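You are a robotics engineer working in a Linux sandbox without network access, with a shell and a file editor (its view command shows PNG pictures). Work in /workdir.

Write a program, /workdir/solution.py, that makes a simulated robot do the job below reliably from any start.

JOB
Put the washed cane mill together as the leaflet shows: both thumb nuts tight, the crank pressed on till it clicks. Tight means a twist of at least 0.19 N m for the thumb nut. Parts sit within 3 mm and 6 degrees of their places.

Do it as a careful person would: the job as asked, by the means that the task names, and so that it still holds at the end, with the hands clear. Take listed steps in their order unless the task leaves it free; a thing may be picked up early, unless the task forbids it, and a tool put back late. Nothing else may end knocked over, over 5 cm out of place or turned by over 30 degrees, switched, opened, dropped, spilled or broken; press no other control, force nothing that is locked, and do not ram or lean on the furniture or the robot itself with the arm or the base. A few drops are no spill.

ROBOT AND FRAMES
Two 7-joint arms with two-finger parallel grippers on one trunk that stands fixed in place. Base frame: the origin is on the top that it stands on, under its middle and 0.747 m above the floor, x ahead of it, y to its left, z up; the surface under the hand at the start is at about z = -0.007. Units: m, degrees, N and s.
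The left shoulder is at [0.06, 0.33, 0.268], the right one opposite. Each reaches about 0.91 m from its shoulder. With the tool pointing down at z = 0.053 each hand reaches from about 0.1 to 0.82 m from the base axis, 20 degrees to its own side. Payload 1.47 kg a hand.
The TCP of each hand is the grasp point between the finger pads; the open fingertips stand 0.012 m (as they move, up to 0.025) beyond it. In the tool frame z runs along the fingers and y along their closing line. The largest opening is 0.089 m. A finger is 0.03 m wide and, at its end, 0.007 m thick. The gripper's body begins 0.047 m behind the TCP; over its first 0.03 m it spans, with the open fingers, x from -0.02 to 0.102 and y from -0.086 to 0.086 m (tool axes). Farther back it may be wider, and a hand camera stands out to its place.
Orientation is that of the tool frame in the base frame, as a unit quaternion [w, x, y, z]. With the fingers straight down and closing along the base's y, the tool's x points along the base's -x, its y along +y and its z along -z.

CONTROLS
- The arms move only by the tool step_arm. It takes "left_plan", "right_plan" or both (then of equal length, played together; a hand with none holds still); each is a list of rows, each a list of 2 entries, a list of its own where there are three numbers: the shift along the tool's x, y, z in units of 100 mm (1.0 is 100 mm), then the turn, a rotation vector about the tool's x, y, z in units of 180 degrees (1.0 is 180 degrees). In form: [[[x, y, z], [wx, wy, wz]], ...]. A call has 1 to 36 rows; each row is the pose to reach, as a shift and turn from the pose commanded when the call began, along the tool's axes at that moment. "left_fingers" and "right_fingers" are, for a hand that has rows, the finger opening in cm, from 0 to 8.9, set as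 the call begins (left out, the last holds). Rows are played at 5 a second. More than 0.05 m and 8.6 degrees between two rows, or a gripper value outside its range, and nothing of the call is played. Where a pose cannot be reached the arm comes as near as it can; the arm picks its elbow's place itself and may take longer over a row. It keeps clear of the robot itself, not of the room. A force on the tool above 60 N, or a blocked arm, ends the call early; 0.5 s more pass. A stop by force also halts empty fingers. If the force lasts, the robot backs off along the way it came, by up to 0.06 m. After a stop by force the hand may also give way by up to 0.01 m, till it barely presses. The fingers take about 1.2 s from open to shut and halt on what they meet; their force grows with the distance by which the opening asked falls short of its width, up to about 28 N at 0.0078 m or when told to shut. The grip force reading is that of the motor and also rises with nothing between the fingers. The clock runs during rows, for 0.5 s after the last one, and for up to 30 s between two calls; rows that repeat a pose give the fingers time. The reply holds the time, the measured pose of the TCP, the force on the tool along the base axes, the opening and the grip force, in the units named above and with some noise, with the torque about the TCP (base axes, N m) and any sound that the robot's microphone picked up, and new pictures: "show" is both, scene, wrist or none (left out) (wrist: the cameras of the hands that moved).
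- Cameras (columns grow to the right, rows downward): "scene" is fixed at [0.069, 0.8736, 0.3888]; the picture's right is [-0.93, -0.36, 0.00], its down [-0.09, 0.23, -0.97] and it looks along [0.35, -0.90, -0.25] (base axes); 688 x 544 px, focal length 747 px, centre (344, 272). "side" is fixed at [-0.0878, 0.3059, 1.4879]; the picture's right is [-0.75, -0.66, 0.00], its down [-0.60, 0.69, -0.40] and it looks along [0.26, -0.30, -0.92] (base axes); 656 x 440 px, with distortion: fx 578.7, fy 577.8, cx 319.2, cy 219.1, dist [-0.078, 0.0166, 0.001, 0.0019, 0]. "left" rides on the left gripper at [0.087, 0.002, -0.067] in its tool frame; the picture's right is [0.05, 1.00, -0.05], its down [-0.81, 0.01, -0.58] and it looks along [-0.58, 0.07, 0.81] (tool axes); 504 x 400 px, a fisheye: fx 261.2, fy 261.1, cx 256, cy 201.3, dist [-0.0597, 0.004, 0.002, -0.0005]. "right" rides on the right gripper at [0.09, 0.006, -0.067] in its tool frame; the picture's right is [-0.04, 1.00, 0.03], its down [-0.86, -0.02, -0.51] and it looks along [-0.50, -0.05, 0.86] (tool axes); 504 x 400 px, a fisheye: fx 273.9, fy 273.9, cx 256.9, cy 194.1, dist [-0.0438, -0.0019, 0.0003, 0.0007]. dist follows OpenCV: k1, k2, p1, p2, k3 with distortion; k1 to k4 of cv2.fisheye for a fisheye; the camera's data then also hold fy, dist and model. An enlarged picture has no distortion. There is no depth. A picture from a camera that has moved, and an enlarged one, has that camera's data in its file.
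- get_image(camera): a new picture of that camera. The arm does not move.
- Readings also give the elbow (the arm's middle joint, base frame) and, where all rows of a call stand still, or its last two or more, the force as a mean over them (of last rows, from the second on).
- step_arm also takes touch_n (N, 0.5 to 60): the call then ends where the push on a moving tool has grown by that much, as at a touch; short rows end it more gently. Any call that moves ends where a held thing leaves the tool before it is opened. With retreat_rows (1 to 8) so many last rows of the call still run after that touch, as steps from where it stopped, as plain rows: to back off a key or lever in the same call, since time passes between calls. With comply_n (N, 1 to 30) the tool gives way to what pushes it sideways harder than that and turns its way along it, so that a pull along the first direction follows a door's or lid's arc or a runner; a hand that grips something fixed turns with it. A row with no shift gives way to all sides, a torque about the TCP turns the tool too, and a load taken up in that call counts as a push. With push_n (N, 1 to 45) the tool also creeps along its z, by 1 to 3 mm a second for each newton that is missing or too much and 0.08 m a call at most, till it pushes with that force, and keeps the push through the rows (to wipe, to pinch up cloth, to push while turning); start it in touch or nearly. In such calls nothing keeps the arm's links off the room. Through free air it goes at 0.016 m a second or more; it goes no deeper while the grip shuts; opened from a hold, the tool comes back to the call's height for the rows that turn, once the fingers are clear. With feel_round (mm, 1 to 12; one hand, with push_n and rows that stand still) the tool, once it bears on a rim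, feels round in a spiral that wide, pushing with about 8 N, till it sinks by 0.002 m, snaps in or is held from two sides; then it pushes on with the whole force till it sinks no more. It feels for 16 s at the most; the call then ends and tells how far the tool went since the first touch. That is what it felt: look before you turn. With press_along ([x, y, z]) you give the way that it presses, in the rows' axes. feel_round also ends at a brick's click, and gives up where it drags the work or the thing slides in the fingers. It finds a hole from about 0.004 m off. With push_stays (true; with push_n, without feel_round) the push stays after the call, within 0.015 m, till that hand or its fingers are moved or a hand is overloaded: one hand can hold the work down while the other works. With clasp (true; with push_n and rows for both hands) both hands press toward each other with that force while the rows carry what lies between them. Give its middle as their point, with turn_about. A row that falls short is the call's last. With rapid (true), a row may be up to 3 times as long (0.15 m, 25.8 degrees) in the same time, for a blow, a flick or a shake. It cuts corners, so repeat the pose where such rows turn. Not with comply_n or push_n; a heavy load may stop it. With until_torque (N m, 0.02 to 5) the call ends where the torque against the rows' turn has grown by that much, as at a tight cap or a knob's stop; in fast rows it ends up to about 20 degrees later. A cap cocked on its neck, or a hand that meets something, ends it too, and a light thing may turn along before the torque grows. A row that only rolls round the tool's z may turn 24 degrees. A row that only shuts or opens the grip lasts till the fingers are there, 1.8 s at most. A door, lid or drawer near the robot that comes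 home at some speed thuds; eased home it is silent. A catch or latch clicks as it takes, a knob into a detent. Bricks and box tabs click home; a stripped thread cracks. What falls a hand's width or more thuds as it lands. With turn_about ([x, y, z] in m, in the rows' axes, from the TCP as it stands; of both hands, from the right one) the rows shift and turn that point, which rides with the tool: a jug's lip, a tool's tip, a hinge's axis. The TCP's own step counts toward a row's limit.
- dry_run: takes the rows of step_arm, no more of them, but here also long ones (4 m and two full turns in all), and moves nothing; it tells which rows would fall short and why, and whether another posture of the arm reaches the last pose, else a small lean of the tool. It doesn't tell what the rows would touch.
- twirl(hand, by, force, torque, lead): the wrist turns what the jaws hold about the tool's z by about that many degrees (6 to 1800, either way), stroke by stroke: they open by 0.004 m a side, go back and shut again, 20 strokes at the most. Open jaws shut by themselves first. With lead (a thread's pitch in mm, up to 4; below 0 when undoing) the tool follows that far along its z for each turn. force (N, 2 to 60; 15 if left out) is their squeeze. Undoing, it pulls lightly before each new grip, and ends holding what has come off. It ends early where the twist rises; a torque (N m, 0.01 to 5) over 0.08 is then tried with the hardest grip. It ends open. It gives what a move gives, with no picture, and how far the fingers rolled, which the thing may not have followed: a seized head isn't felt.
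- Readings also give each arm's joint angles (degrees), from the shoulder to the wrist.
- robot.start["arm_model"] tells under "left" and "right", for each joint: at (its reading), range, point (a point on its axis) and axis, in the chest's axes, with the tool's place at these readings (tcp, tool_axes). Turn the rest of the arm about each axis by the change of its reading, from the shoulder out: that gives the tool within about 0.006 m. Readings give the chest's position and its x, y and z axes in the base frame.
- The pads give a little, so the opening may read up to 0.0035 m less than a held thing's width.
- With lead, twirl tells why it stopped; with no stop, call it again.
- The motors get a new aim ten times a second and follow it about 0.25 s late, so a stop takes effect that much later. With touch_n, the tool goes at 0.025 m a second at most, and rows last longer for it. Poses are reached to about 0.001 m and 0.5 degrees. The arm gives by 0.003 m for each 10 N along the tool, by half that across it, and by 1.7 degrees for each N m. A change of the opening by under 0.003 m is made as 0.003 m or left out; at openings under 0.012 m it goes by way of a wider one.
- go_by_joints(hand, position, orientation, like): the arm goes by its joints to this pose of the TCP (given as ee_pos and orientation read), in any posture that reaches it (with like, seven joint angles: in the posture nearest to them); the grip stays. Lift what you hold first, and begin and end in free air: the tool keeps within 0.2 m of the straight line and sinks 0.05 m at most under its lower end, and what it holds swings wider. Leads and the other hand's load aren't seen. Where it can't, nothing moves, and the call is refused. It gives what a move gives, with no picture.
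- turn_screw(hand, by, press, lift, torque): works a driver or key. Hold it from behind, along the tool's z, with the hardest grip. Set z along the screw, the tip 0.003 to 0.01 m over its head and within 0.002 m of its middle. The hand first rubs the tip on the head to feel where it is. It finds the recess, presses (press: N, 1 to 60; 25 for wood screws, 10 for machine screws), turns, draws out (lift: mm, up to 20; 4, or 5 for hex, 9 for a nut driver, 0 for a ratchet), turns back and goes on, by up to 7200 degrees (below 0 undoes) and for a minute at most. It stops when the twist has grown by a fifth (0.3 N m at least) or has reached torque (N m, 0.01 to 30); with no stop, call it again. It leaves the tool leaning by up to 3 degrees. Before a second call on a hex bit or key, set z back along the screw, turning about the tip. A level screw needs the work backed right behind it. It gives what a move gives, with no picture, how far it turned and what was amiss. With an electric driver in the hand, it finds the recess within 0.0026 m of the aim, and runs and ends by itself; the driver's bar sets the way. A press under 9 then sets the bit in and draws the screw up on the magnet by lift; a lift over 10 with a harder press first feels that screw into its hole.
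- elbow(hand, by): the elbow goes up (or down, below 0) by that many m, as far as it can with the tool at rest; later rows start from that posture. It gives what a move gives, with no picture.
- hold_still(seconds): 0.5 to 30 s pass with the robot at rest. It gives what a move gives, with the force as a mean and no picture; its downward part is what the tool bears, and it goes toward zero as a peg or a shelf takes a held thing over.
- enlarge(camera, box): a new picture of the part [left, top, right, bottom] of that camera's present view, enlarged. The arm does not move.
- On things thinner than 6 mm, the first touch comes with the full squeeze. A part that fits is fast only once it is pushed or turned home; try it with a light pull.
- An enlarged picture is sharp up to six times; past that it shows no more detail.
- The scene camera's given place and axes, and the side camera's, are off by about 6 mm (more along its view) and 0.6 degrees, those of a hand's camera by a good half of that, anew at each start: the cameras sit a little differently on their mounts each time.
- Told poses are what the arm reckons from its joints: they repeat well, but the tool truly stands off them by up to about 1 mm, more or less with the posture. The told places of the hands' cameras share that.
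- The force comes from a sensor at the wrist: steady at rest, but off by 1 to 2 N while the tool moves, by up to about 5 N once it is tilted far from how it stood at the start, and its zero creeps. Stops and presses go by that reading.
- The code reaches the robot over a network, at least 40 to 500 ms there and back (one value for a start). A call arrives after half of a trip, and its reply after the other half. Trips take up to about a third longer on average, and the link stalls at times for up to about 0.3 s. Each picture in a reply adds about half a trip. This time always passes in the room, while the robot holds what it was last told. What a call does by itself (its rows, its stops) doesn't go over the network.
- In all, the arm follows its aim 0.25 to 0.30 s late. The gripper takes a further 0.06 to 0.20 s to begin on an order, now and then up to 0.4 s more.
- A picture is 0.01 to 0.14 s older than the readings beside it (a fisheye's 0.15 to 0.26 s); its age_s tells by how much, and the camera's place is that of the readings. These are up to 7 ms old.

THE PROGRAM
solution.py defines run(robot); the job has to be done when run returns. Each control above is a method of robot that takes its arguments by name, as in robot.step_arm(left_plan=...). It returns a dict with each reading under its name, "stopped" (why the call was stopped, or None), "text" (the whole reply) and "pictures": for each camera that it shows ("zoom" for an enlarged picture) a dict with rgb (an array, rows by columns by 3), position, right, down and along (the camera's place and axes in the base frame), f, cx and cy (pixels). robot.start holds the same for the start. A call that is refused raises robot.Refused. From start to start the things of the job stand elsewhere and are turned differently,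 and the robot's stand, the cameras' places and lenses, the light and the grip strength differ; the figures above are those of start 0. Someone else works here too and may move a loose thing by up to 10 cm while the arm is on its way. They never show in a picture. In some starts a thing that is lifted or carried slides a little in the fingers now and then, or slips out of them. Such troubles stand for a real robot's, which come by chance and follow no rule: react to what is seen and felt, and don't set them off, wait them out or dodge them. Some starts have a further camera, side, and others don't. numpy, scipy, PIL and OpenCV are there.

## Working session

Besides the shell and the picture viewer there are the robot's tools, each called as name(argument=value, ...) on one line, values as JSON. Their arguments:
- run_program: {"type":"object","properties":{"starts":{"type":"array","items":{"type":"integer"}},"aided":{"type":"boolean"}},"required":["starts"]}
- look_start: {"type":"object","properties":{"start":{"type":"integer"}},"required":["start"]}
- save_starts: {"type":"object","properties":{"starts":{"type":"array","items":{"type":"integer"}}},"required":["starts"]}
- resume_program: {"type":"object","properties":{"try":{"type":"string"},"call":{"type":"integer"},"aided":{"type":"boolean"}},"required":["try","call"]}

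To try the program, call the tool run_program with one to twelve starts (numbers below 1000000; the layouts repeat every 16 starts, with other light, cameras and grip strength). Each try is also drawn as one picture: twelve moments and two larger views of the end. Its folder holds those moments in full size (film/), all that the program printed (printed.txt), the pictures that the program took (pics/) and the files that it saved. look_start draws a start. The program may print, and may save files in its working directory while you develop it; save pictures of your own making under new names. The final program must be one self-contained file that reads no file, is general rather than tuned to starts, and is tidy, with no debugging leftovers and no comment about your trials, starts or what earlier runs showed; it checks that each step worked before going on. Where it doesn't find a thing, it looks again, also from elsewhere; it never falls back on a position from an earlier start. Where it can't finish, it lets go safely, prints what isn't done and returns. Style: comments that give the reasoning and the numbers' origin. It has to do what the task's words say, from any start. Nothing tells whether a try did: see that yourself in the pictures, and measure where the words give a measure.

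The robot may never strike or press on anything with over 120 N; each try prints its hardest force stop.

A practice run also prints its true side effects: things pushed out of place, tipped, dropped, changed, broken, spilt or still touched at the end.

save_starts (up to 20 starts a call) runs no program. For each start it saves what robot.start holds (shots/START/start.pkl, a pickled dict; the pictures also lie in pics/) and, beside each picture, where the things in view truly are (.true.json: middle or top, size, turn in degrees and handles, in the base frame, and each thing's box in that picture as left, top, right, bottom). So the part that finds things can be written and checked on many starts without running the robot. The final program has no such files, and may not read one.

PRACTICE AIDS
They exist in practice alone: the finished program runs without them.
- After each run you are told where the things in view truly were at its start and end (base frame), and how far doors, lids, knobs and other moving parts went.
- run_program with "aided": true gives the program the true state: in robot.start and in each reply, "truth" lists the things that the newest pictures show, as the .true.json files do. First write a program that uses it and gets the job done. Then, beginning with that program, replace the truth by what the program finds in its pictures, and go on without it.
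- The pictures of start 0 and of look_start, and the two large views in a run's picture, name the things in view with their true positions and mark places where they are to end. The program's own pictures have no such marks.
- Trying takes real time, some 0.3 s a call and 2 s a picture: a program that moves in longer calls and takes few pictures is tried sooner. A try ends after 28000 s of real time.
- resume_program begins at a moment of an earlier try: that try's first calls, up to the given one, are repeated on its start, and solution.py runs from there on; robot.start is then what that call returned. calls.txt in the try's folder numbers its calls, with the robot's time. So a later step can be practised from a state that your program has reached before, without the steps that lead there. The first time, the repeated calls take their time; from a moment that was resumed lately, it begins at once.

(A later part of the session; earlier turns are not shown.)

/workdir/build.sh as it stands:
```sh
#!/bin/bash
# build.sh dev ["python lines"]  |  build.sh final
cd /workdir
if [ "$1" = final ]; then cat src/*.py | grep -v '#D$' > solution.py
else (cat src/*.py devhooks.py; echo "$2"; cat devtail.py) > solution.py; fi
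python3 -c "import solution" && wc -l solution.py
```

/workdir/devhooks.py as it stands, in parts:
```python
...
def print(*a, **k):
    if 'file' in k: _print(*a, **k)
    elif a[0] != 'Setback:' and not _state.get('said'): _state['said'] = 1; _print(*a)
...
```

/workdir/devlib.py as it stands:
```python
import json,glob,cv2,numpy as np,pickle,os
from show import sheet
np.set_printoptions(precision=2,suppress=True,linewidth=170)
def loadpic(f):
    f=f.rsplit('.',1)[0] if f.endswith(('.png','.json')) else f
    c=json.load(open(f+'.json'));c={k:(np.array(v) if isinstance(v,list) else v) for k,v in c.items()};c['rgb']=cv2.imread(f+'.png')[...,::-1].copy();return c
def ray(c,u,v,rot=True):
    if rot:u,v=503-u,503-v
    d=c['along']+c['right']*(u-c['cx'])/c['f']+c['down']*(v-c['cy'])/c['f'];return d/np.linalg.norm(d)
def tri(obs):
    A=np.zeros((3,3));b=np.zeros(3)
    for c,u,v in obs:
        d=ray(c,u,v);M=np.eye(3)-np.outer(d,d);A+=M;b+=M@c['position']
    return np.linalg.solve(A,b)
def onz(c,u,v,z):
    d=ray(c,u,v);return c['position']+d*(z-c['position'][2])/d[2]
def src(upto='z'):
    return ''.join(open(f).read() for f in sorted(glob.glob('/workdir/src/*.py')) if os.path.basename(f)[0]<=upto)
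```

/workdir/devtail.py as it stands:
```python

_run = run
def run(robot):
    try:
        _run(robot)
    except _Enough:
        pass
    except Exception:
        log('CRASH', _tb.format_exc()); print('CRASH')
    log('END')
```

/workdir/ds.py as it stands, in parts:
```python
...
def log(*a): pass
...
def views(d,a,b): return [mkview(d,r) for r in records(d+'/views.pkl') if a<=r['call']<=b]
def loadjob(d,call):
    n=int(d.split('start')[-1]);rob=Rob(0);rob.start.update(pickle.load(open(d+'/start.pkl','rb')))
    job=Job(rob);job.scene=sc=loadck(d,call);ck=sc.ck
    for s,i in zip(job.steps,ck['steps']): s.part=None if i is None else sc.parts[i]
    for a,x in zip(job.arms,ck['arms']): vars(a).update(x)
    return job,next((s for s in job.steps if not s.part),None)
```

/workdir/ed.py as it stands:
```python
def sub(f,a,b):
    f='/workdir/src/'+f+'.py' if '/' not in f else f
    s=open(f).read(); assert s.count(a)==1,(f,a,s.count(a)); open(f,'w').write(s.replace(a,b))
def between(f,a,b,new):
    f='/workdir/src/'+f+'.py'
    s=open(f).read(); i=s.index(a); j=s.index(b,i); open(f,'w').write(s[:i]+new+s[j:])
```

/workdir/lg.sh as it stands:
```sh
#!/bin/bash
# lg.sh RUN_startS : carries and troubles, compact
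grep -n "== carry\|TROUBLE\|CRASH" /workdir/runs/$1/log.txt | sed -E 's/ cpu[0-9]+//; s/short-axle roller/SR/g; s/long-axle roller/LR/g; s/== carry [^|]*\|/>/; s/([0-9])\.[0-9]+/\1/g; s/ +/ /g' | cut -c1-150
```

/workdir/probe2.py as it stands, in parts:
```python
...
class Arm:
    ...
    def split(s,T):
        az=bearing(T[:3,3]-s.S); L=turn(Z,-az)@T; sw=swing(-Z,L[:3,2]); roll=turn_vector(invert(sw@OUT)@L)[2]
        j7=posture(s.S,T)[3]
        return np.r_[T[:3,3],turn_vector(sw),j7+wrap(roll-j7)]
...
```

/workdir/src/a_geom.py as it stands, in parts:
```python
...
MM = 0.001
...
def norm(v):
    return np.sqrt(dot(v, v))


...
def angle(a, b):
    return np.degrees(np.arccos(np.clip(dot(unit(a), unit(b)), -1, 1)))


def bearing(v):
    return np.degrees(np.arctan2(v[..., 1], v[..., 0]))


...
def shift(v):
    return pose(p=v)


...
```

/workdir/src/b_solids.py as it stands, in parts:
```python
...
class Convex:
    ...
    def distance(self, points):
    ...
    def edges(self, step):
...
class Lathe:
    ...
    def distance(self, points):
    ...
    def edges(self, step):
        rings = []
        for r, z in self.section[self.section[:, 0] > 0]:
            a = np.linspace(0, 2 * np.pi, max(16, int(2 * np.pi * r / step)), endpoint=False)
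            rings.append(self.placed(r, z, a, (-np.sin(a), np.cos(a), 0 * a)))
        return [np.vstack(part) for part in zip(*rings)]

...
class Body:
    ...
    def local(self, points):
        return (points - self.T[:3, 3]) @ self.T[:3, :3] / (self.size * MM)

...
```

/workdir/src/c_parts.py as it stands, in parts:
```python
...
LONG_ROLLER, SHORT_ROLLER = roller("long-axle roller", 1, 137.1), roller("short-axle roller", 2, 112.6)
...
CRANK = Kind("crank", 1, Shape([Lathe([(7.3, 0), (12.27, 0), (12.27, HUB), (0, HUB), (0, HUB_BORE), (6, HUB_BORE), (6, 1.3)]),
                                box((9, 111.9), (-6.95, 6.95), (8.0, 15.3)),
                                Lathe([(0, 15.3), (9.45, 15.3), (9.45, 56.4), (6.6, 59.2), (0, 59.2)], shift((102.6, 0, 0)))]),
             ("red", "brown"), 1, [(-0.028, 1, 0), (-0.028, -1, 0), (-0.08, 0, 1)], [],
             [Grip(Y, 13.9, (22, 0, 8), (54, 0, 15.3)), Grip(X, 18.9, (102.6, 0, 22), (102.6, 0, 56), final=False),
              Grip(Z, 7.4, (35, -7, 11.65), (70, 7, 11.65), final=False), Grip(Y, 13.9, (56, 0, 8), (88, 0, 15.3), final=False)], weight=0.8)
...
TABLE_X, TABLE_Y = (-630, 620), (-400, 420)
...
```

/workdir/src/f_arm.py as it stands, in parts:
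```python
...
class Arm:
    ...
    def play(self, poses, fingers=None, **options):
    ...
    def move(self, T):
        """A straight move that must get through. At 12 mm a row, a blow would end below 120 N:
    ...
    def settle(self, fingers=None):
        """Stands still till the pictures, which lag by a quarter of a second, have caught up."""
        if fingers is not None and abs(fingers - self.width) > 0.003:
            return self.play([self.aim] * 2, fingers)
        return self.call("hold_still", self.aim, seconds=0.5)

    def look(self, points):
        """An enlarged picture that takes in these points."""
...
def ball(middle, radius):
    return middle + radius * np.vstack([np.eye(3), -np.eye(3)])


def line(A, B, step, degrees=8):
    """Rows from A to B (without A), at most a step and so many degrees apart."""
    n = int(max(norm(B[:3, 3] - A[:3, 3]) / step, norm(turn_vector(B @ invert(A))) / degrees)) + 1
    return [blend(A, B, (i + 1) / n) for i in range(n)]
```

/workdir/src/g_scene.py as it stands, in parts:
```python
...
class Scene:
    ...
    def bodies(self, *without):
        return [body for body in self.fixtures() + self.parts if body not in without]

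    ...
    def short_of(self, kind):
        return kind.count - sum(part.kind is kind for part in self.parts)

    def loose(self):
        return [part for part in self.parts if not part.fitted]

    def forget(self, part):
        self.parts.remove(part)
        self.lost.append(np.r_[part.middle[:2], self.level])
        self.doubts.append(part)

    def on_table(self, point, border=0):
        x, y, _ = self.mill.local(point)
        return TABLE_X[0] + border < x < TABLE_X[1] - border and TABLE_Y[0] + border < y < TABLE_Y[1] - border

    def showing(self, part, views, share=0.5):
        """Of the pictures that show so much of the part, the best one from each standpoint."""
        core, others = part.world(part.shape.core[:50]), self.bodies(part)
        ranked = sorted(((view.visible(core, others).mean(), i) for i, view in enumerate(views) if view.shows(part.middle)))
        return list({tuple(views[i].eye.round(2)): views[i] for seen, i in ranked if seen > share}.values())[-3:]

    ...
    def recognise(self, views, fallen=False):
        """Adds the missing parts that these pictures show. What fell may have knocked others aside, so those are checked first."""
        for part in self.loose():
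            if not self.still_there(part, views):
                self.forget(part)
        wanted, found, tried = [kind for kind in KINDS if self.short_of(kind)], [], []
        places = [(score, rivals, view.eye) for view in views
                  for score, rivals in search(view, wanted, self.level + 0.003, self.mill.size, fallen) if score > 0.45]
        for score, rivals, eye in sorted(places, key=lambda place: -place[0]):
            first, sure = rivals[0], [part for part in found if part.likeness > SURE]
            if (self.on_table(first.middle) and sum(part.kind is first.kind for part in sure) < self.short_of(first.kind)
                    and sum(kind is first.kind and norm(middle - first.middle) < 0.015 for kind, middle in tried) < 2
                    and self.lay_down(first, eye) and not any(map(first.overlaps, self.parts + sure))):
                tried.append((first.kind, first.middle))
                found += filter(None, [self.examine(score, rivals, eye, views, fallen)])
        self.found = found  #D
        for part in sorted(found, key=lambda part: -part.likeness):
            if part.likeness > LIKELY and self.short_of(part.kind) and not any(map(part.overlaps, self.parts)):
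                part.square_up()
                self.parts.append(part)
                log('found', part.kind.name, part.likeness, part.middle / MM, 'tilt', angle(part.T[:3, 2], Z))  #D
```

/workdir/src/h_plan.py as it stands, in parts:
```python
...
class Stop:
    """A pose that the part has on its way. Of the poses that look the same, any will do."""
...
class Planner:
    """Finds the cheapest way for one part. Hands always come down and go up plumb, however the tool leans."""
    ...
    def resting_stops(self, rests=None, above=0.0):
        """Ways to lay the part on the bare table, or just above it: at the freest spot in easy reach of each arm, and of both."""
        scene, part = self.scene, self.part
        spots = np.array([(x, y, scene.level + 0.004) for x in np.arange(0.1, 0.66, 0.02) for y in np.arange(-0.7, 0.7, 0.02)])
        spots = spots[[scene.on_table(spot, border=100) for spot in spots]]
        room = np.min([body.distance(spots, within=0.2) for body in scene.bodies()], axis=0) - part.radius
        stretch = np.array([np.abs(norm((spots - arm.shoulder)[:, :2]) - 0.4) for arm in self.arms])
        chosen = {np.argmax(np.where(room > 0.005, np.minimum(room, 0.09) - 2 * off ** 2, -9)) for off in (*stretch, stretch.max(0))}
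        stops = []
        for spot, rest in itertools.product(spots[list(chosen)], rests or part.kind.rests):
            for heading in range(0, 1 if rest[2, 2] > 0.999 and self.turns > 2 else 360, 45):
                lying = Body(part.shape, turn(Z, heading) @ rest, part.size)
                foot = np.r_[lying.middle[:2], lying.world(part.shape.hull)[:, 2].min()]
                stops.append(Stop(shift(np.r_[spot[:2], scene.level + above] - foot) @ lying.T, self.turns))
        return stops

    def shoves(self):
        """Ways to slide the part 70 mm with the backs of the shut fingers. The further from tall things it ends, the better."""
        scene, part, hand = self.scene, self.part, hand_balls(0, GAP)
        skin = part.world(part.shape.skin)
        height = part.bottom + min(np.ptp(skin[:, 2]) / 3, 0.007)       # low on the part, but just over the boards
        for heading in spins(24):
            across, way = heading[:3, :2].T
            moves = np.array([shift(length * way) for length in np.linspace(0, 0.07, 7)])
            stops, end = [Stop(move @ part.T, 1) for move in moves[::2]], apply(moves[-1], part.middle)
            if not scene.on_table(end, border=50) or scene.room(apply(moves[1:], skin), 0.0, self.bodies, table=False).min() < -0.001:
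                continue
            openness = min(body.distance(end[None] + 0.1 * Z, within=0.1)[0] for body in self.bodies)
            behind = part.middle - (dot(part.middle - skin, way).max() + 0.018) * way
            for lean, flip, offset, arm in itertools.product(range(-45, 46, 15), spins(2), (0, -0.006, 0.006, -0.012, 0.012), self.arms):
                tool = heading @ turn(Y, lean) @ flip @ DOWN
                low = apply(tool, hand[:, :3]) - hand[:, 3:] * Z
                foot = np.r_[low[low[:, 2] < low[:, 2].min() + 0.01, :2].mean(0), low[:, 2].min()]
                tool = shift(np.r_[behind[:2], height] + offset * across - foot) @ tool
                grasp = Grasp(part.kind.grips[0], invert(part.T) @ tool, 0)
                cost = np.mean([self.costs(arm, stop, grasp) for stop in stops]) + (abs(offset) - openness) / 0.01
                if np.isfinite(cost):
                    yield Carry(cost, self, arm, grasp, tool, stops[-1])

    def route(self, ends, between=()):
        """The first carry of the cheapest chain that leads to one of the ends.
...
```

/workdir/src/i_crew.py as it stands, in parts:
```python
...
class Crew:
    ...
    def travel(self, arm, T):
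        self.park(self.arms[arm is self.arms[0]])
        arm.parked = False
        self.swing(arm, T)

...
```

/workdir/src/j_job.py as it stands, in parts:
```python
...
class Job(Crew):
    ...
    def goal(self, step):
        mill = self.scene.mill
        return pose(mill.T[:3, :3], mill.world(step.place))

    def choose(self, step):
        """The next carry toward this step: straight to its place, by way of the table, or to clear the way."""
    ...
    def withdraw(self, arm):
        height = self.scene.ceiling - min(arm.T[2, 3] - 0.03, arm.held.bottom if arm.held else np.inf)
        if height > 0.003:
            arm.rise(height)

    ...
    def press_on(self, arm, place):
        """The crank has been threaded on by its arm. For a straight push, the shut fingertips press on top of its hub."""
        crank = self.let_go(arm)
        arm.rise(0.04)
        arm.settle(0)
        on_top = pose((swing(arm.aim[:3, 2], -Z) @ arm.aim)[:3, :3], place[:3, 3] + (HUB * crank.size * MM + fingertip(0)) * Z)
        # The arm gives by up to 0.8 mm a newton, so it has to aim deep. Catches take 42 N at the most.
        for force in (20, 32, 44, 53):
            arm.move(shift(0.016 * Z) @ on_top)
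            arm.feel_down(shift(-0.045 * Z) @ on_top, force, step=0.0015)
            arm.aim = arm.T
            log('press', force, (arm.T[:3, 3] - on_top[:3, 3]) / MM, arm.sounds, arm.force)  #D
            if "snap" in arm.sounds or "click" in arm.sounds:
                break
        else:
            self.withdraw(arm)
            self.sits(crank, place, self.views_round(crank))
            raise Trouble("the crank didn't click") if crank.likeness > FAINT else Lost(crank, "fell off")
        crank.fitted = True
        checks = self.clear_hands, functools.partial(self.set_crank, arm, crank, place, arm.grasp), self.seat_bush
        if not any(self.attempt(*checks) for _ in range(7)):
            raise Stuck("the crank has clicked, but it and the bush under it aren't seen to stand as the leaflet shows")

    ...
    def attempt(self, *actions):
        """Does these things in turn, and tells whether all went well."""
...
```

```bash
cd /workdir && export OPENBLAS_NUM_THREADS=1 && cat > e1.py <<'E'
from ed import *
sub('g_scene','''        self.parts.remove(part)
        self.lost''','''        self.parts = [other for other in self.parts if other is not part]
        self.lost''')
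sub('j_job','''            if "snap" in arm.sounds or''','''            arm.look(ball(place[:3, 3] - 0.008 * Z, 0.03))  #D
            if "snap" in arm.sounds or''')
E
python3 e1.py
cat > mini.py <<'E'
_dinit0 = Job.__init__
def _mini(self, robot):
    _dinit0(self, robot)
    self.steps = [self.steps[i] for i in (0, 3, 10, 11, 16)]
Job.__init__ = _mini
_press_on = Job.press_on
def _dpress(self, arm, place):
    grasp, crank = arm.grasp, arm.held
    _press_on(self, arm, place)
    step = self.steps[3]
    for lift in (0.010, 0.006, 0.0035):
        step.part.T = self.goal(step)
        c = Planner(self, step.part).route([Stop(self.goal(step), 24, final=True)])
        log('== lift', lift, c.cost)
        a = c.arm
        self.travel(a, shift(0.11 * Z) @ c.tool); a.settle(c.grasp.opening); a.move(c.tool); a.settle(0)
        a.play(line(a.aim, shift(lift * Z) @ a.aim, 0.001), touch_n=6)
        log('lifted', (a.T - c.tool)[:3, 3] / MM, a.force)
        a.settle(c.grasp.opening); self.withdraw(a)
        checks = self.clear_hands, functools.partial(self.set_crank, arm, crank, place, grasp), self.seat_bush
        log('result', any(self.attempt(*checks) for _ in range(7)))
Job.press_on = _dpress
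E
./build.sh dev "$(cat mini.py)"; cat > t_tmp.py <<'E'
from ds import *
import re
for d in '037_start9 037_start43 037_start101 037_start14 037_start16 037_start20 037_start22 036_start30 036_start103 035_start15 035_start18 035_start19 035_start104 033_start13 033_start12'.split():
    d='runs/'+d
    job,step=loadjob(d,5000); sc=job.scene
    crank=next(p for p in sc.parts if p.kind is CRANK); crank.T=job.goal(step); crank.fitted=True
    s=job.steps[11]; s.part.T=job.goal(s)
    c=Planner(job,s.part).route([Stop(job.goal(s),24,final=True)])
    print(d,round(c.cost,1),c.arm and (c.arm.side,angle(c.tool[:3,2],-Z).round(),bearing(c.tool[:3,0]@sc.mill.T[:3,:3]).round(),(c.grasp.T[:3,3]/MM).round(1)))
E
python3 t_tmp.py
```

```text
2240 solution.py
runs/037_start9 7.9 ('right', np.float64(0.0), np.float64(165.0), array([-0. ,  0. , 37.7]))
runs/037_start43 8.0 ('right', np.float64(0.0), np.float64(165.0), array([-5.5,  0. , 38.1]))
runs/037_start101 8.2 ('right', np.float64(0.0), np.float64(165.0), array([-5.5,  0. , 38.1]))
runs/037_start14 8.1 ('right', np.float64(0.0), np.float64(165.0), array([-0. ,  0. , 37.9]))
runs/037_start16 7.8 ('right', np.float64(0.0), np.float64(165.0), array([-0.,  0., 38.]))
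runs/037_start20 7.8 ('right', np.float64(0.0), np.float64(165.0), array([-0. ,  0. , 37.8]))
runs/037_start22 8.2 ('right', np.float64(0.0), np.float64(165.0), array([-0. ,  0. , 37.6]))
runs/036_start30 8.0 ('right', np.float64(0.0), np.float64(165.0), array([-0. ,  0. , 37.9]))
runs/036_start103 8.3 ('right', np.float64(0.0), np.float64(165.0), array([-5.5,  0. , 37.4]))
runs/035_start15 8.1 ('right', np.float64(0.0), np.float64(165.0), array([-0.,  0., 38.]))
runs/035_start18 7.8 ('right', np.float64(0.0), np.float64(165.0), array([-0. ,  0. , 37.8]))
runs/035_start19 7.8 ('right', np.float64(0.0), np.float64(165.0), array([-0. ,  0. , 37.6]))
runs/035_start104 8.0 ('right', np.float64(0.0), np.float64(165.0), array([-0.,  0., 38.]))
runs/033_start13 7.9 ('right', np.float64(0.0), np.float64(165.0), array([-0. ,  0. , 37.4]))
runs/033_start12 8.1 ('right', np.float64(0.0), np.float64(165.0), array([-0. ,  0. , 37.8]))
```

```bash
cd /workdir && export OPENBLAS_NUM_THREADS=1 && cat > t_tmp.py <<'E'
from ds import *
for d in '037_start9 037_start43 037_start101 037_start14 037_start16 037_start20 037_start22 037_start28 036_start103 035_start15 035_start18 035_start19 035_start104 033_start13'.split():
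    d='runs/'+d
    job,step=loadjob(d,330); scene=sc=job.scene
    part=next(p for p in sc.parts if p.kind is SHORT_ROLLER)
    spots = np.array([(x, y, scene.level + 0.004) for x in np.arange(0.1, 0.66, 0.02) for y in np.arange(-0.7, 0.7, 0.02)])
    spots = spots[[scene.on_table(spot, border=100) for spot in spots]]
    room = np.min([body.distance(spots, within=0.2) for body in scene.bodies()], axis=0) - part.radius
    L=sc.mill.local(spots); edge=np.min([L[:,0]-TABLE_X[0],TABLE_X[1]-L[:,0],L[:,1]-TABLE_Y[0]],axis=0)*MM
    stretch = np.array([np.abs(norm((spots - arm.shoulder)[:, :2]) - 0.4) for arm in job.arms])
    out=[]
    for k in (0,0.4):
        ch=[np.argmax(np.where(room > 0.005, np.minimum(room, 0.09) - 2 * off ** 2+k*np.minimum(edge,0.25), -9)) for off in (*stretch, stretch.max(0))]
        out.append(' '.join('(%4d,%4d r%3d)'%(*L[i,:2],room[i]/MM) for i in ch))
    print(d[-8:],' | '.join(out))
E
python3 t_tmp.py
```

```text
7_start9 ( -68, 187 r 92) ( -17,-230 r 45) ( 120,-187 r 17) | ( -68, 187 r 92) ( -17,-230 r 45) ( 140,-166 r 16)
_start43 (-527, 145 r 95) ( -30, 198 r 81) ( -81,-170 r 45) | (-377, 213 r 88) ( -30, 198 r 81) ( -83,-151 r 33)
start101 (-526, -88 r 77) (-152,-237 r 65) (-136,-215 r 47) | (-248, 210 r 82) (-152,-237 r 65) (-124,-174 r 18)
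_start14 (-520, 159 r 93) ( 512,-209 r 89) ( -72,-173 r 42) | (-372, 238 r 90) ( -69,-153 r 37) ( -69,-153 r 37)
_start16 (-518, -57 r 63) (-232,-245 r 59) (-170, 216 r 86) | (-345, 206 r 81) (-235,-226 r 58) (-170, 216 r 86)
_start20 (-432,-293 r 50) ( 100,-234 r 51) ( 190,-190 r  8) | (-114, 196 r 80) ( 133,-205 r 38) ( 266,-170 r  8)
_start22 (-305, 226 r 98) (-127,-188 r  8) ( 113,-178 r  6) | (-305, 226 r 98) (  38, 180 r 10) (  38, 180 r 10)
_start28 (-514, 156 r 85) ( -77,-169 r 52) ( -57,-168 r 44) | (-123, 202 r 83) ( -77,-169 r 52) ( -58,-149 r 34)
start103 (-248, 217 r 88) (  92, 110 r 15) (  92, 110 r 15) | (-248, 217 r 88) (  92, 110 r 15) (  92, 110 r 15)
_start15 (-513, 163 r 91) ( -86, 188 r 81) (-203, 205 r 80) | (-378, 222 r 98) ( -86, 188 r 81) (-203, 205 r 80)
_start18 (-503,-222 r 92) (  32,-232 r 26) (  92, 127 r  9) | (-348, 222 r 87) (  32,-232 r 26) (  92, 127 r  9)
_start19 (-524,   0 r 56) ( -32,-221 r 60) ( -12,-220 r 45) | (-292, 250 r 84) ( -32,-221 r 60) (  90, 225 r 34)
start104 (-521, 137 r 83) (-107,-189 r 17) (-106,-170 r 15) | (-208, 203 r 73) (-125,-169 r 14) (-106,-170 r 15)
_start13 (-516,-232 r 99) (  59,-226 r 34) ( 119,-219 r 21) | (-178, 218 r 89) (  59,-226 r 34) ( 119,-219 r 21)
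```

```bash
cd /workdir; python3 - <<'E'
import json,glob,collections
for n in list(range(16))+[1001,500002]:
    T={}
    for f in glob.glob(f'shots/{n}/pics/*.true.json'):
        for t in json.load(open(f))['things']:
            T[t['name']]=[round(x,2) for x in t.get('centre',t.get('top',[]))]
    known={'flanged bush','long-axle roller','short-axle roller','feed plate','tasting cup','juice strainer','juice chute','mill top plate','thumb nut'}
    print(n,{k:v for k,v in T.items() if k not in known})
E
```

```text
0 {}
1 {}
2 {}
3 {}
4 {}
5 {}
6 {}
7 {}
8 {}
9 {}
10 {}
11 {}
12 {}
13 {}
14 {}
15 {}
1001 {}
500002 {}
```

```bash
cd /workdir && export OPENBLAS_NUM_THREADS=1 && grep -n "on_table" src/*.py devhooks.py | cut -c1-170; cat > e1.py <<'E'
from ed import *
between('g_scene','    def on_table(','    def showing(','''    def inland(self, points):
        """How far the points lie inside the table's edges."""
        xy = self.mill.local(points)[..., :2]
        low, high = np.transpose([TABLE_X, TABLE_Y])
        return np.minimum(xy - low, high - xy).min(-1) * MM

''')
sub('g_scene','if (self.on_table(first.middle) and sum','if (self.inland(first.middle) > -first.radius and sum')
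sub('h_plan','''        spots = spots[[scene.on_table(spot, border=100) for spot in spots]]
''','''        spots = spots[scene.inland(spots) > 0.1]
''')
sub('h_plan','''        chosen = {np.argmax(np.where(room > 0.005, np.minimum(room, 0.09) - 2 * off ** 2, -9)) for off in (*stretch, stretch.max(0))}
''','''        # A round part that slips from the fingers may roll 0.2 m, so the table's edges are kept at a distance.
        merit = np.where(room > 0.005, np.minimum(room, 0.09) + 0.4 * np.minimum(scene.inland(spots), 0.23), -9)
        chosen = {np.argmax(merit - 2 * off ** 2) for off in (*stretch, stretch.max(0))}
''')
sub('h_plan','if not scene.on_table(end, border=50) or','if scene.inland(end) < 0.05 or')
E
python3 e1.py; cat > t_tmp.py <<'E'
from ds import *
import ds; ds.log=print
np.set_printoptions(precision=2,suppress=True)
d='runs/037_start28'
job,step=loadjob(d,384); sc=job.scene
p=next(p for p in sc.loose() if p.kind is SHORT_ROLLER); sc.forget(p)
sc.recognise(views(d,396,406),True)
if sc.short_of(SHORT_ROLLER): sc.recognise(views(d,396,419),True)
print([(f.kind.name,f.likeness,f.middle) for f in sc.found])
if not sc.short_of(SHORT_ROLLER):
    c=job.choose(step); print(c.cost,angle(c.tool[:3,2],-Z),c.tool[:3,3], c.tool[:3,2])
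E
python3 t_tmp.py | cut -c1-300
```

```text
src/g_scene.py:93:    def on_table(self, point, border=0):
src/g_scene.py:173:            if (self.on_table(first.middle) and sum(part.kind is first.kind for part in sure) < self.short_of(first.kind)
src/h_plan.py:146:        spots = spots[[scene.on_table(spot, border=100) for spot in spots]]
src/h_plan.py:167:            if not scene.on_table(end, border=50) or scene.room(apply(moves[1:], skin), 0.0, self.bodies, table=False).min() < -0.001:
found short-axle roller 0.7886071983766868 [459.29 667.46  20.91] tilt 72.3328466951876
[('short-axle roller', np.float64(0.7886071983766868), array([0.46, 0.67, 0.02]))]Traceback (most recent call last):
  File "<string>", line 876, in call
AttributeError: 'Rob' object has no attribute 'go_by_joints'

During handling of the above exception, another exception occurred:

Traceback (most recent call last):
  File "/workdir/t_tmp.py", line 11, in <module>
    c=job.choose(step); print(c.cost,angle(c.tool[:3,2],-Z),c.tool[:3,3], c.tool[:3,2])
  File "<string>", line 1668, in choose
  File "<string>", line 1696, in locate
  File "<string>", line 2036, in views_round
  File "<string>", line 1529, in stand_over
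  File "<string>", line 1510, in travel
  File "<string>", line 1495, in swing
  File "<string>", line 947, in swing_to
  File "<string>", line 877, in call
AttributeError: 'Rob' object has no attribute 'Refused'
```

```bash
cd /workdir && python3 -c "
from ed import *
sub('g_scene','self.inland(first.middle) > -first.radius and','self.inland(first.middle) > -0.05 and')" && ./build.sh dev "$(cat mini.py)"; ./lg.sh 037_start16 | cut -c1-120 | head -70
```

```text
2244 solution.py
29:[168s c131] > bush [544 -63 2] right cost 6 w 26 lean 0 0 final
51:[254s c163] > bush [244 -83 2] right cost 6 w 26 lean 0 0 final
87:[336s c213] > bush [585 105 1] left cost 6 w 26 lean 0 0 final
123:[434s c264] > LR [345 361 62 ] left cost 4 w 11 lean 0 0 final
143:[488s c292] > SR [ 480 -137 49 ] right cost 4 w 11 lean 0 0 final
149:[522s c307] TROUBLE the SR slipped out of the fingers
151:[534s c319] > SR [ 480 -136 49] right cost 4 w 11 lean 0 0 final
171:[592s c348] > SR [138 -0 49] right cost 5 w 11 lean 0 0 final
191:[644s c375] > feed plate [ 333 -520 34] right cost 5 w 47 lean 0 0 final
194:[651s c384] TROUBLE the feed plate isn't where it was seen
197:[695s c413] TROUBLE the feed plate isn't where it was seen
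200:[740s c442] TROUBLE the feed plate looks different from near by
201:[740s c442] > feed plate [ 333 -521 33] right cost 6 w 47 lean 0 0 final
230:[819s c485] > cup [ 445 -414 8] right cost 6 w 49 lean 15 14 final
250:[876s c513] > strainer [ 277 -659 3] right cost 6 w 52 lean 15 14 final
271:[949s c549] > chute [ 409 -666 2] right cost 8 w 26 lean 17 0 final
304:[1042s c596] > top plate [ 201 -431 13 ] right cost 10 w 39 lean 30 29 final
325:[1096s c623] > bush [480 319 2 ] left cost 6 w 26 lean 0 0 final
347:[1170s c658] > bush [220 -23 3] right cost 6 w 26 lean 0 0 final
369:[1239s c692] > bush [424 -48 2] right cost 7 w 26 lean 0 0 final
375:[1259s c702] TROUBLE the bush slipped out of the fingers
378:[1288s c723] > bush [463 -31 2] right cost 26 w 18 lean 29 60 [0 0 0]
387:[1324s c738] TROUBLE the bush can't be put there as it is held
396:[1379s c763] TROUBLE the bush isn't where it was seen
400:[1428s c791] > bush [146 101 3] left cost 14 w 26 lean 25 45 [ 0 -0 -0]
415:[1491s c816] > bush [ 480 -140 2 ] right cost 6 w 26 lean 0 0 final
448:[1577s c864] > thumb nut [ 431 -550 1] right cost 5 w 28 lean 0 0 final
454:[1598s c874] TROUBLE the thumb nut slipped out of the fingers
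457:[1613s c887] > thumb nut [ 351 -387 5] right cost 5 w 28 lean 0 0 final
479:[1831s c921] > thumb nut [ 441 -615 0] right cost 29 w 28 lean 60 150 [0 0 0]
495:[1918s c959] > thumb nut [161 0 6] left cost 16 w 28 lean 30 60 [ 0 0 -0]
508:[1973s c981] > thumb nut [459 379 0] left cost 5 w 28 lean 0 0 final
530:[2215s c1027] > crank [ 427 -265 2] right cost 18 w 7 lean 1 1 [ 0 -0 0]
544:[2289s c1058] > crank [ 541 -100 3] left cost 14 w 18 lean 44 45 [ 0 0 -0]
557:[2357s c1084] > crank [420 400 20] left cost 6 w 13 lean 4 0 final
563:[2378s c1094] TROUBLE the crank slipped out of the fingers
568:[2420s c1120] > crank [421 384 2] right cost 14 w 18 lean 45 45 [ 0 -0. -0]
581:[2479s c1144] > crank [160 0 20] left cost 6 w 13 lean 4 0 final
609:[2586s c1188] TROUBLE the crank fell off
615:[2705s c1297] > crank [ 124 -205 2] right cost 14 w 18 lean 29 60 [ 0 -0 -0]
628:[2764s c1319] > crank [ 540 -120 20] left cost 6 w 13 lean 4 0 final
```

run_program(starts=[9,14,20,22], aided=true)

```text
start 9: the program ran to its end; ended at 1307 s after 736 calls; force stops 0; side effects: none; picture: runs/038_start9/film.png
truly, at the start (base frame, m): short-axle roller middle [0.274, 0.461, 0.032], turned 82.0 degrees; long-axle roller middle [0.514, 0.17, 0.068], turned 180.0 degrees; short-axle roller middle [0.296, 0.278, 0.056], turned -93.0 degrees; flanged bush middle [0.203, 0.192, 0.009], turned 8.0 degrees; flanged bush middle [0.115, 0.448, 0.009], turned -73.0 degrees; flanged bush middle [0.218, 0.129, 0.009], turned -96.0 degrees; flanged bush middle [0.231, 0.538, 0.009], turned 170.0 degrees; flanged bush middle [0.366, 0.614, 0.009], turned 173.0 degrees; flanged bush middle [0.194, 0.259, 0.009], turned -7.0 degrees; mill top plate middle [0.251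, -0.187, 0.02], turned -93.0 degrees; feed plate middle [0.39, -0.238, 0.04], turned -77.0 degrees; juice chute middle [0.453, -0.25, 0.011], turned -45.0 degrees; tasting cup middle [0.342, -0.426, 0.015], turned 84.0 degrees; juice strainer middle [0.34, -0.138, 0.014], turned 45.0 degrees; thumb nut middle [0.466, -0.392, 0.007], turned -70.0 degrees; thumb nut middle [0.423, 0.001, 0.007], turned -143.0 degrees
truly, at the end (base frame, m): short-axle roller middle [0.274, 0.461, 0.032], turned 82.0 degrees; long-axle roller middle [0.331, 0.116, 0.108], turned 168.0 degrees; short-axle roller middle [0.296, 0.278, 0.056], turned -93.0 degrees; flanged bush middle [0.203, 0.192, 0.009], turned 8.0 degrees; flanged bush middle [0.115, 0.448, 0.009], turned -73.0 degrees; flanged bush middle [0.331, 0.115, 0.142], turned -76.0 degrees; flanged bush middle [0.231, 0.538, 0.009], turned 170.0 degrees; flanged bush middle [0.331, 0.117, 0.045], turned 131.0 degrees; flanged bush middle [0.194, 0.259, 0.009], turned -7.0 degrees; mill top plate middle [0.331, 0.116, 0.136], turned -92.0 degrees; feed plate middle [0.39, -0.238, 0.04], turned -77.0 degrees; juice chute middle [0.453, -0.25, 0.011], turned -45.0 degrees; tasting cup middle [0.342, -0.426, 0.015], turned 84.0 degrees; juice strainer middle [0.34, -0.138, 0.014], turned 45.0 degrees; thumb nut middle [0.466, -0.392, 0.007], turned -70.0 degrees; thumb nut middle [0.423, 0.001, 0.007], turned -143.0 degrees

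start 14: the program ran to its end; ended at 783 s after 467 calls; force stops 0; side effects: none; picture: runs/038_start14/film.png
truly, at the start (base frame, m): short-axle roller middle [0.562, -0.005, 0.058], turned -143.0 degrees; long-axle roller middle [0.429, 0.414, 0.07], turned -45.0 degrees; short-axle roller middle [0.462, 0.205, 0.058], turned -88.0 degrees; flanged bush middle [0.141, 0.149, 0.009], turned -129.0 degrees; flanged bush middle [0.275, -0.053, 0.009], turned -139.0 degrees; flanged bush middle [0.213, 0.054, 0.009], turned -6.0 degrees; flanged bush middle [0.167, 0.312, 0.011], turned -61.0 degrees; flanged bush middle [0.42, -0.281, 0.015], turned -178.0 degrees; flanged bush middle [0.195, 0.174, 0.009], turned -8.0 degrees; mill top plate middle [0.316, -0.353, 0.021], turned -84.0 degrees; feed plate middle [0.476, -0.395, 0.042], turned -83.0 degrees; juice chute middle [0.416, -0.346, 0.015], turned -46.0 degrees; tasting cup middle [0.131, -0.189, 0.015], turned -70.0 degrees; juice strainer middle [0.417, -0.566, 0.009], turned -11.0 degrees; thumb nut middle [0.23, 0.244, 0.013], turned 76.0 degrees; thumb nut middle [0.453, -0.128, 0.008], turned 42.0 degrees
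truly, at the end (base frame, m): short-axle roller middle [0.562, -0.005, 0.058], turned -143.0 degrees; long-axle roller middle [0.346, -0.05, 0.111], turned -104.0 degrees; short-axle roller middle [0.462, 0.205, 0.058], turned -88.0 degrees; flanged bush middle [0.141, 0.149, 0.009], turned -129.0 degrees; flanged bush middle [0.275, -0.053, 0.009], turned -139.0 degrees; flanged bush middle [0.346, -0.051, 0.144], turned 32.0 degrees; flanged bush middle [0.167, 0.312, 0.011], turned -61.0 degrees; flanged bush middle [0.346, -0.051, 0.046], turned 160.0 degrees; flanged bush middle [0.195, 0.174, 0.009], turned -8.0 degrees; mill top plate middle [0.346, -0.051, 0.14], turned 97.0 degrees; feed plate middle [0.476, -0.395, 0.042], turned -83.0 degrees; juice chute middle [0.416, -0.346, 0.015], turned -46.0 degrees; tasting cup middle [0.131, -0.189, 0.015], turned -70.0 degrees; juice strainer middle [0.417, -0.566, 0.009], turned -11.0 degrees; thumb nut middle [0.23, 0.244, 0.013], turned 76.0 degrees; thumb nut middle [0.453, -0.128, 0.008], turned 42.0 degrees

start 20: the program ran to its end; ended at 884 s after 445 calls; force stops 0; side effects: none; picture: runs/038_start20/film.png
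truly, at the start (base frame, m): short-axle roller middle [0.301, 0.263, 0.049], turned -180.0 degrees; long-axle roller middle [0.181, 0.257, 0.061], turned 127.0 degrees; short-axle roller middle [0.532, 0.645, 0.049], turned -122.0 degrees; flanged bush middle [0.627, 0.253, 0.001], turned 54.0 degrees; flanged bush middle [0.546, 0.292, 0.001], turned 71.0 degrees; flanged bush middle [0.48, 0.201, 0.001], turned 176.0 degrees; flanged bush middle [0.247, 0.52, 0.001], turned -90.0 degrees; flanged bush middle [0.3, 0.653, 0.001], turned -4.0 degrees; flanged bush middle [0.343, 0.452, 0.007], turned -30.0 degrees; mill top plate middle [0.208, -0.101, 0.013], turned -89.0 degrees; feed plate middle [0.376, -0.193, 0.033], turned -99.0 degrees; juice chute middle [0.439, 0.073, 0.001], turned -168.0 degrees; tasting cup middle [0.292, -0.109, 0.013], turned 96.0 degrees; juice strainer middle [0.228, -0.354, 0.001], turned 160.0 degrees; thumb nut middle [0.469, 0.127, -0.001], turned 80.0 degrees; thumb nut middle [0.373, -0.373, -0.001], turned 176.0 degrees
truly, at the end (base frame, m): short-axle roller middle [0.301, 0.263, 0.049], turned -180.0 degrees; long-axle roller middle [0.359, 0.178, 0.102], turned 146.0 degrees; short-axle roller middle [0.532, 0.645, 0.049], turned -122.0 degrees; flanged bush middle [0.359, 0.178, 0.038], turned 30.0 degrees; flanged bush middle [0.358, 0.177, 0.136], turned 63.0 degrees; flanged bush middle [0.48, 0.201, 0.001], turned 176.0 degrees; flanged bush middle [0.247, 0.52, 0.001], turned -90.0 degrees; flanged bush middle [0.3, 0.653, 0.001], turned -4.0 degrees; flanged bush middle [0.343, 0.452, 0.007], turned -30.0 degrees; mill top plate middle [0.358, 0.178, 0.13], turned -105.0 degrees; feed plate middle [0.376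, -0.193, 0.033], turned -99.0 degrees; juice chute middle [0.439, 0.073, 0.001], turned -168.0 degrees; tasting cup middle [0.292, -0.109, 0.013], turned 96.0 degrees; juice strainer middle [0.228, -0.354, 0.001], turned 160.0 degrees; thumb nut middle [0.469, 0.127, -0.001], turned 80.0 degrees; thumb nut middle [0.373, -0.373, -0.001], turned 176.0 degrees

start 22: the program ran to its end; ended at 981 s after 462 calls; force stops 0; side effects: none; picture: runs/038_start22/film.png
truly, at the start (base frame, m): short-axle roller middle [0.301, 0.418, 0.06], turned 80.0 degrees; long-axle roller middle [0.293, 0.258, 0.072], turned -170.0 degrees; short-axle roller middle [0.076, 0.104, 0.055], turned 95.0 degrees; flanged bush middle [0.221, 0.252, 0.014], turned 26.0 degrees; flanged bush middle [0.15, 0.105, 0.008], turned -55.0 degrees; flanged bush middle [0.536, 0.346, 0.008], turned -35.0 degrees; flanged bush middle [0.301, 0.534, 0.008], turned 88.0 degrees; flanged bush middle [0.224, 0.108, 0.008], turned 114.0 degrees; flanged bush middle [0.52, 0.152, 0.008], turned 64.0 degrees; mill top plate middle [0.235, -0.268, 0.019], turned -91.0 degrees; feed plate middle [0.384, -0.291, 0.039], turned -87.0 degrees; juice chute middle [0.42, -0.495, 0.007], turned 74.0 degrees; tasting cup middle [0.376, -0.005, 0.014], turned 112.0 degrees; juice strainer middle [0.302, -0.51, 0.007], turned 176.0 degrees; thumb nut middle [0.426, -0.104, 0.006], turned -57.0 degrees; thumb nut middle [0.15, -0.15, 0.006], turned 125.0 degrees
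truly, at the end (base frame, m): short-axle roller middle [0.301, 0.418, 0.06], turned 80.0 degrees; long-axle roller middle [0.303, 0.046, 0.106], turned 163.0 degrees; short-axle roller middle [0.076, 0.104, 0.055], turned 95.0 degrees; flanged bush middle [0.221, 0.252, 0.014], turned 26.0 degrees; flanged bush middle [0.15, 0.105, 0.008], turned -55.0 degrees; flanged bush middle [0.303, 0.046, 0.044], turned -67.0 degrees; flanged bush middle [0.301, 0.534, 0.008], turned 88.0 degrees; flanged bush middle [0.224, 0.108, 0.008], turned 114.0 degrees; flanged bush middle [0.303, 0.046, 0.138], turned 27.0 degrees; mill top plate middle [0.303, 0.046, 0.134], turned -92.0 degrees; feed plate middle [0.384, -0.291, 0.039], turned -87.0 degrees; juice chute middle [0.42, -0.495, 0.007], turned 74.0 degrees; tasting cup middle [0.376, -0.005, 0.014], turned 112.0 degrees; juice strainer middle [0.302, -0.51, 0.007], turned 176.0 degrees; thumb nut middle [0.426, -0.104, 0.006], turned -57.0 degrees; thumb nut middle [0.15, -0.15, 0.006], turned 125.0 degrees
```

```bash
cd /workdir && for s in 9 14 20 22; do echo "--- $s"; awk '/carry crank/{f=1} f' runs/038_start$s/log.txt | grep "press \|under the\|TROUBLE\|lift\|result\|sits\|CRASH\|twist" | sed -E 's/ cpu[0-9]+//; s/^\[[0-9]+s //; s/ +/ /g; s/0\././g; s/\] \[[- 0-9]+\]$//' | cut -c1-110 | head -44; done
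```

```text
--- 9
c323] press 20 [ 2.1 4.4 18.57] [ .5 -.2 1.9]
c326] press 32 [5. 5.4 4.47] heard: thud [.2 .1 .2]
c329] press 44 [ 3.8 4. -3.93] heard: thud [ .1 -.4 1.1]
c332] press 53 [ 2.6 5.3 -3.93] heard: thud [.3 .1 .8]
c341] sits crank .04 603 [-.04 -.35 9.97] .96
c341] TROUBLE the crank fell off
c533] press 20 [ 1.06 -.39 2.27] [.4 .2 .6]
c536] press 32 [.96 .21 2.17] [.5 .1 .8]
c540] press 44 [ 2.26 -1.49 1.07] heard: snap [ . -.4 .7]
c551] sits crank .72 606 [ .7 -1.5 -.72] 4.74
c557] under the crank 1.63 [.09 .94 .93 .94 .93 .91 .39 .4 .36 .52 .52
c557] == lift .01 7.89
c562] lifted [-.14 -.4 8.8 ] [ 1.6 .9 -4.4]
c570] sits crank .72 606 [ 1.12 -2.09 -1.06] 5.44
c580] TROUBLE the crank didn't point to the right post
c589] sits crank .72 601 [-.72 -2.01 -.51] 1.24
c595] under the crank 3.52 [.92 .94 .92 .93 .95 .73 .07 .1 .32 .59 .55
c605] TROUBLE the bush under the crank stood proud
c613] sits crank .68 604 [ .11 -2.19 -.6 ] 1.83
c620] under the crank 2.06 [.91 .93 .95 .92 .92 .92 .06 .14 .53 .56 .52
c620] result True
c620] == lift .01 7.79
c625] lifted [ .36 -.5 5.1 ] [ .4 -.3 -2. ]
c634] sits crank .69 604 [ .38 -2.43 -1.05] 2.26
c640] under the crank 4.31 [.88 .93 .92 .91 .93 .95 .06 .09 .3 .54 .52
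c650] TROUBLE the bush under the crank stood proud
c658] sits crank .69 604 [-.06 -2.16 -.69] 2.34
c664] under the crank 2.81 [.91 .94 .94 .96 .93 .96 .06 .13 .56 .58 .53
c675] TROUBLE the bush under the crank stood proud
c683] sits crank .69 605 [-.08 -1.62 -.77] 2.42
c689] under the crank 2.01 [.91 .95 .96 .94 .93 .38 .08 .13 .55 .59 .55
c689] result True
c689] == lift .0 7.74
c694] lifted [ .26 -.1 2.8 ] [ 1.1 .5 -2.1]
c703] sits crank .67 605 [ .07 -2.05 -.98] 2.39
c709] under the crank 4.33 [.92 .94 .92 .91 .93 .96 .05 .1 .33 .55 .53
c720] TROUBLE the bush under the crank stood proud
c728] sits crank .7 605 [ .31 -2.02 -.87] 2.47
c734] under the crank 2.04 [.89 .92 .92 .92 .91 .38 .06 .13 .29 .54 .53
c734] result True
--- 14
c346] press 20 [ .4 -.93 1.98] [ .3 -.3 .3]
c349] press 32 [ 1.8 -1.93 1.08] heard: snap [ . -.1 .1]
c357] sits crank .73 601 [ 1.06 .33 -1.19] 1.52
c363] under the crank 3.2 [.85 .91 .92 .93 .95 .36 .07 .51 .52 .53 .51
c376] TROUBLE the bush under the crank stood proud
c384] sits crank .77 643 [ .4 .92 -1.4 ] 1.6
c394] under the crank 2.33 [.91 .93 .94 .94 .35 .34 .31 .51 .52 .54 .53
c394] == lift .01 8.47
c402] lifted [ .37 -.38 1.28] [-.1 . -.7]
c411] sits crank .79 645 [ .6 .88 -1.52] 1.62
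c419] under the crank .88 [.89 .9 .89 .89 .45 .12 .31 .51 .53 .55 .5 
c419] result True
c419] == lift .01 8.51
c425] lifted [.17 .02 5.68] [ .1 . -.6]
c434] sits crank .8 645 [ .37 .89 -1.02] 1.09
c442] under the crank 1.62 [.89 .91 .92 .89 .45 .08 .31 .34 .54 .55 .54
c442] result True
c442] == lift .0 8.45
c448] lifted [-.43 -.08 2.68] [ .1 . -.6]
c457] sits crank .78 645 [ .21 .97 -1.2 ] .86
c465] under the crank .26 [.91 .89 .9 .9 .1 .11 .31 .52 .56 .57 .56
c465] result True
--- 20
c364] press 20 [.08 1.39 .41] heard: snap [-.9 -.3 .1]
c372] sits crank .68 628 [ .52 .69 -1.92] 1.01
c379] under the crank .27 [.93 .92 .92 .92 .91 .25 .28 .6 .66 .63 .66
c379] == lift .01 8.13
c385] lifted [ .15 -.75 8.26] [-.1 .5 -4.7]
c393] sits crank .7 626 [ 1.31 .75 -2.24] 1.02
c400] under the crank .31 [.95 .92 .92 .92 .92 .26 .28 .56 .59 .59 .46
c400] result True
c400] == lift .01 8.25
c406] lifted [ .13 -.82 4.55] [ .1 .4 -4.2]
c414] sits crank .67 626 [ 1.06 .59 -2.02] .92
c421] under the crank .21 [.94 .92 .92 .92 .28 .26 .3 .56 .6 .59 .5 
c421] result True
c421] == lift .0 8.2
c427] lifted [-.25 -.35 1.86] [ .2 -.1 -4.2]
c435] sits crank .69 627 [ .66 .39 -2.15] .77
c442] under the crank .24 [.98 .9 .93 .9 .26 .26 .31 .59 .62 .6 .52
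c442] result True
--- 22
c359] press 20 [ .74 -1.22 1.09] heard: snap [-.2 .4 .3]
c373] sits crank .83 647 [ .56 -.09 -1.24] .45
c382] under the crank .16 [.92 .88 .88 .89 .35 .34 .35 .55 .56 .54 .44
c382] == lift .01 8.33
c387] lifted [ .45 -.12 9.65] [ .2 .8 -.4]
c399] sits crank .8 647 [ 1. .1 -1.76] .39
c408] under the crank 1.62 [.9 .89 .9 .87 .35 .12 .32 .55 .54 .54 .46
c408] result True
c408] == lift .01 8.46
c413] lifted [ .55 -.42 5.55] [.5 .5 . ]
c425] sits crank .78 647 [ .87 .29 -1.9 ] .36
c434] under the crank .23 [.9 .88 .87 .86 .35 .12 .32 .53 .55 .53 .52
c434] result True
c434] == lift .0 8.5
c439] lifted [ .31 -.57 3.75] [ .5 .5 -.1]
c451] sits crank .78 647 [ .65 .03 -1.3 ] .46
c460] under the crank .24 [.9 .87 .86 .86 .35 .13 .34 .54 .55 .54 .53
c460] result True
```

```bash
cd /workdir && export OPENBLAS_NUM_THREADS=1 && awk '/carry crank/{f=1} f' runs/038_start9/log.txt | grep -v "home\|locate" | sed -E 's/ cpu[0-9]+//; s/ +/ /g' | cut -c1-150 | sed -n '6,26p'; echo; sed -n 581,609p runs/037_start16/log.txt | grep -v "home\|locate" | sed -E 's/ cpu[0-9]+//; s/ +/ /g' | cut -c1-150; head -c 500 shots/0/pics/000_scene.true.json
```

```text
[510s c292] down [-0.25 -0.15 -1.33] [ 0.5 -0.3 0.3]
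[516s c294] == carry crank clicked onto the long axle | crank [139.96 -20.21 25.82] right cost 6.06 w 13.9 lean 4.71 0.03 final
[548s c306] closed 15.2 for 13.93 [-0.2 -0.9 1.6]
[552s c308] hold 0.53 151 [-0.22 -0.37 -0.24] [-0.71 -0.44 0.1 ]
[556s c311] hold 0.54 151 [ 0.04 -0.05 -0.05] [-0.07 0. 0.03]
[561s c314] hold 0.56 151 [ 0.12 -0.02 -0.12] [-0.14 0.05 -0.05]
[561s c315] host 0.82 112 [-0.64 0.41 -0.2 ]
[563s c316] try (0, 0)
[567s c317] in -5.86 [-0.1 0.1 -0.1]
[567s c318] hold 0.53 151 [ 0.04 0.02 -0.09] [-0.07 0.06 -0.04]
[578s c323] press 20 [ 2.1 4.4 18.57] [ 0.5 -0.2 1.9]
[585s c326] press 32 [5. 5.4 4.47] heard: thud [0.2 0.1 0.2]
[594s c329] press 44 [ 3.8 4. -3.93] heard: thud [ 0.1 -0.4 1.1]
[604s c332] press 53 [ 2.6 5.3 -3.93] heard: thud [0.3 0.1 0.8]
[606s c334] via 2 8.0
[617s c341] sits crank 0.04 603 [-0.04 -0.35 9.97] 0.96
[617s c341] TROUBLE the crank fell off
[722s c444] leaflet 213
[722s c444] [110 550] [204. 204.]
[722s c444] found crank 0.82 [654.69 178.72 9.26] tilt 88.89
[737s c453] == carry crank clicked onto the long axle | crank [654.4 178.42 8.6 ] left cost 18.93 w 7.4 lean 1.76 1.6 [0.5 0.4 0.01]

[2479s c1144] == carry crank clicked onto the long axle | crank [160.35 0.36 20.18] left cost 6.11 w 13.9 lean 4.53 0.08 final
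[2512s c1156] closed 15.5 for 14.34 [-0.9 2.2 4.6]
[2517s c1158] hold 0.66 123 [-0.69 -0.16 -0.28] [-0.93 -0.65 -0.36]
[2522s c1161] hold 0.79 122 [ 0.12 -0.03 -0.06] [ 0.11 0.14 -0.08]
[2526s c1164] hold 0.82 122 [-0.05 0.08 0.03] [-0.14 -0.05 -0.02]
[2526s c1165] host 0.0 0 [-0. 0. 0.]
[2529s c1166] try (0, 0)
[2532s c1167] in -5.27 [ 0.28 -0.14 0.41]
[2532s c1168] hold 0.79 122 [-0.02 0.04 0.06] [-0.09 -0.02 -0.04]
[2546s c1173] press 20 [-0.03 -1.05 -5.02] heard: thud [-0.7 0.6 1. ]
[2555s c1176] press 32 [ 0.37 -0.75 -4.82] heard: thud [-0.8 0.8 1.2]
[2565s c1179] press 44 [-0.23 0.15 -4.92] heard: thud [-0.9 0.7 1. ]
[2574s c1181] press 53 [ 0.07 -0.55 -4.62] heard: thud [-0.8 0.7 1. ]
[2586s c1188] sits crank 0.06 605 [-0.3 -0.97 6.35] 178.2
[2586s c1188] TROUBLE the crank fell off
{"time_s": 0.0, "things": [{"name": "short-axle roller", "centre": [0.48, -0.138, 0.051], "size": [0.061, 0.06, 0.116], "yaw": -14.0, "tilt": 0, "foot_top_z": [-0.007, 0.109], "box": [316, 276, 356, 350]}, {"name": "long-axle roller", "centre": [0.346, 0.36, 0.063], "size": [0.061, 0.06, 0.141], "yaw": -150.0, "tilt": 0, "foot_top_z": [-0.007, 0.134], "box": [226, 398, 298, 544]}, {"name": "short-axle roller", "centre": [0.139, -0.002, 0.051], "size": [0.061, 0.06, 0.116], "yaw": -66.0, "tilt": 
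```

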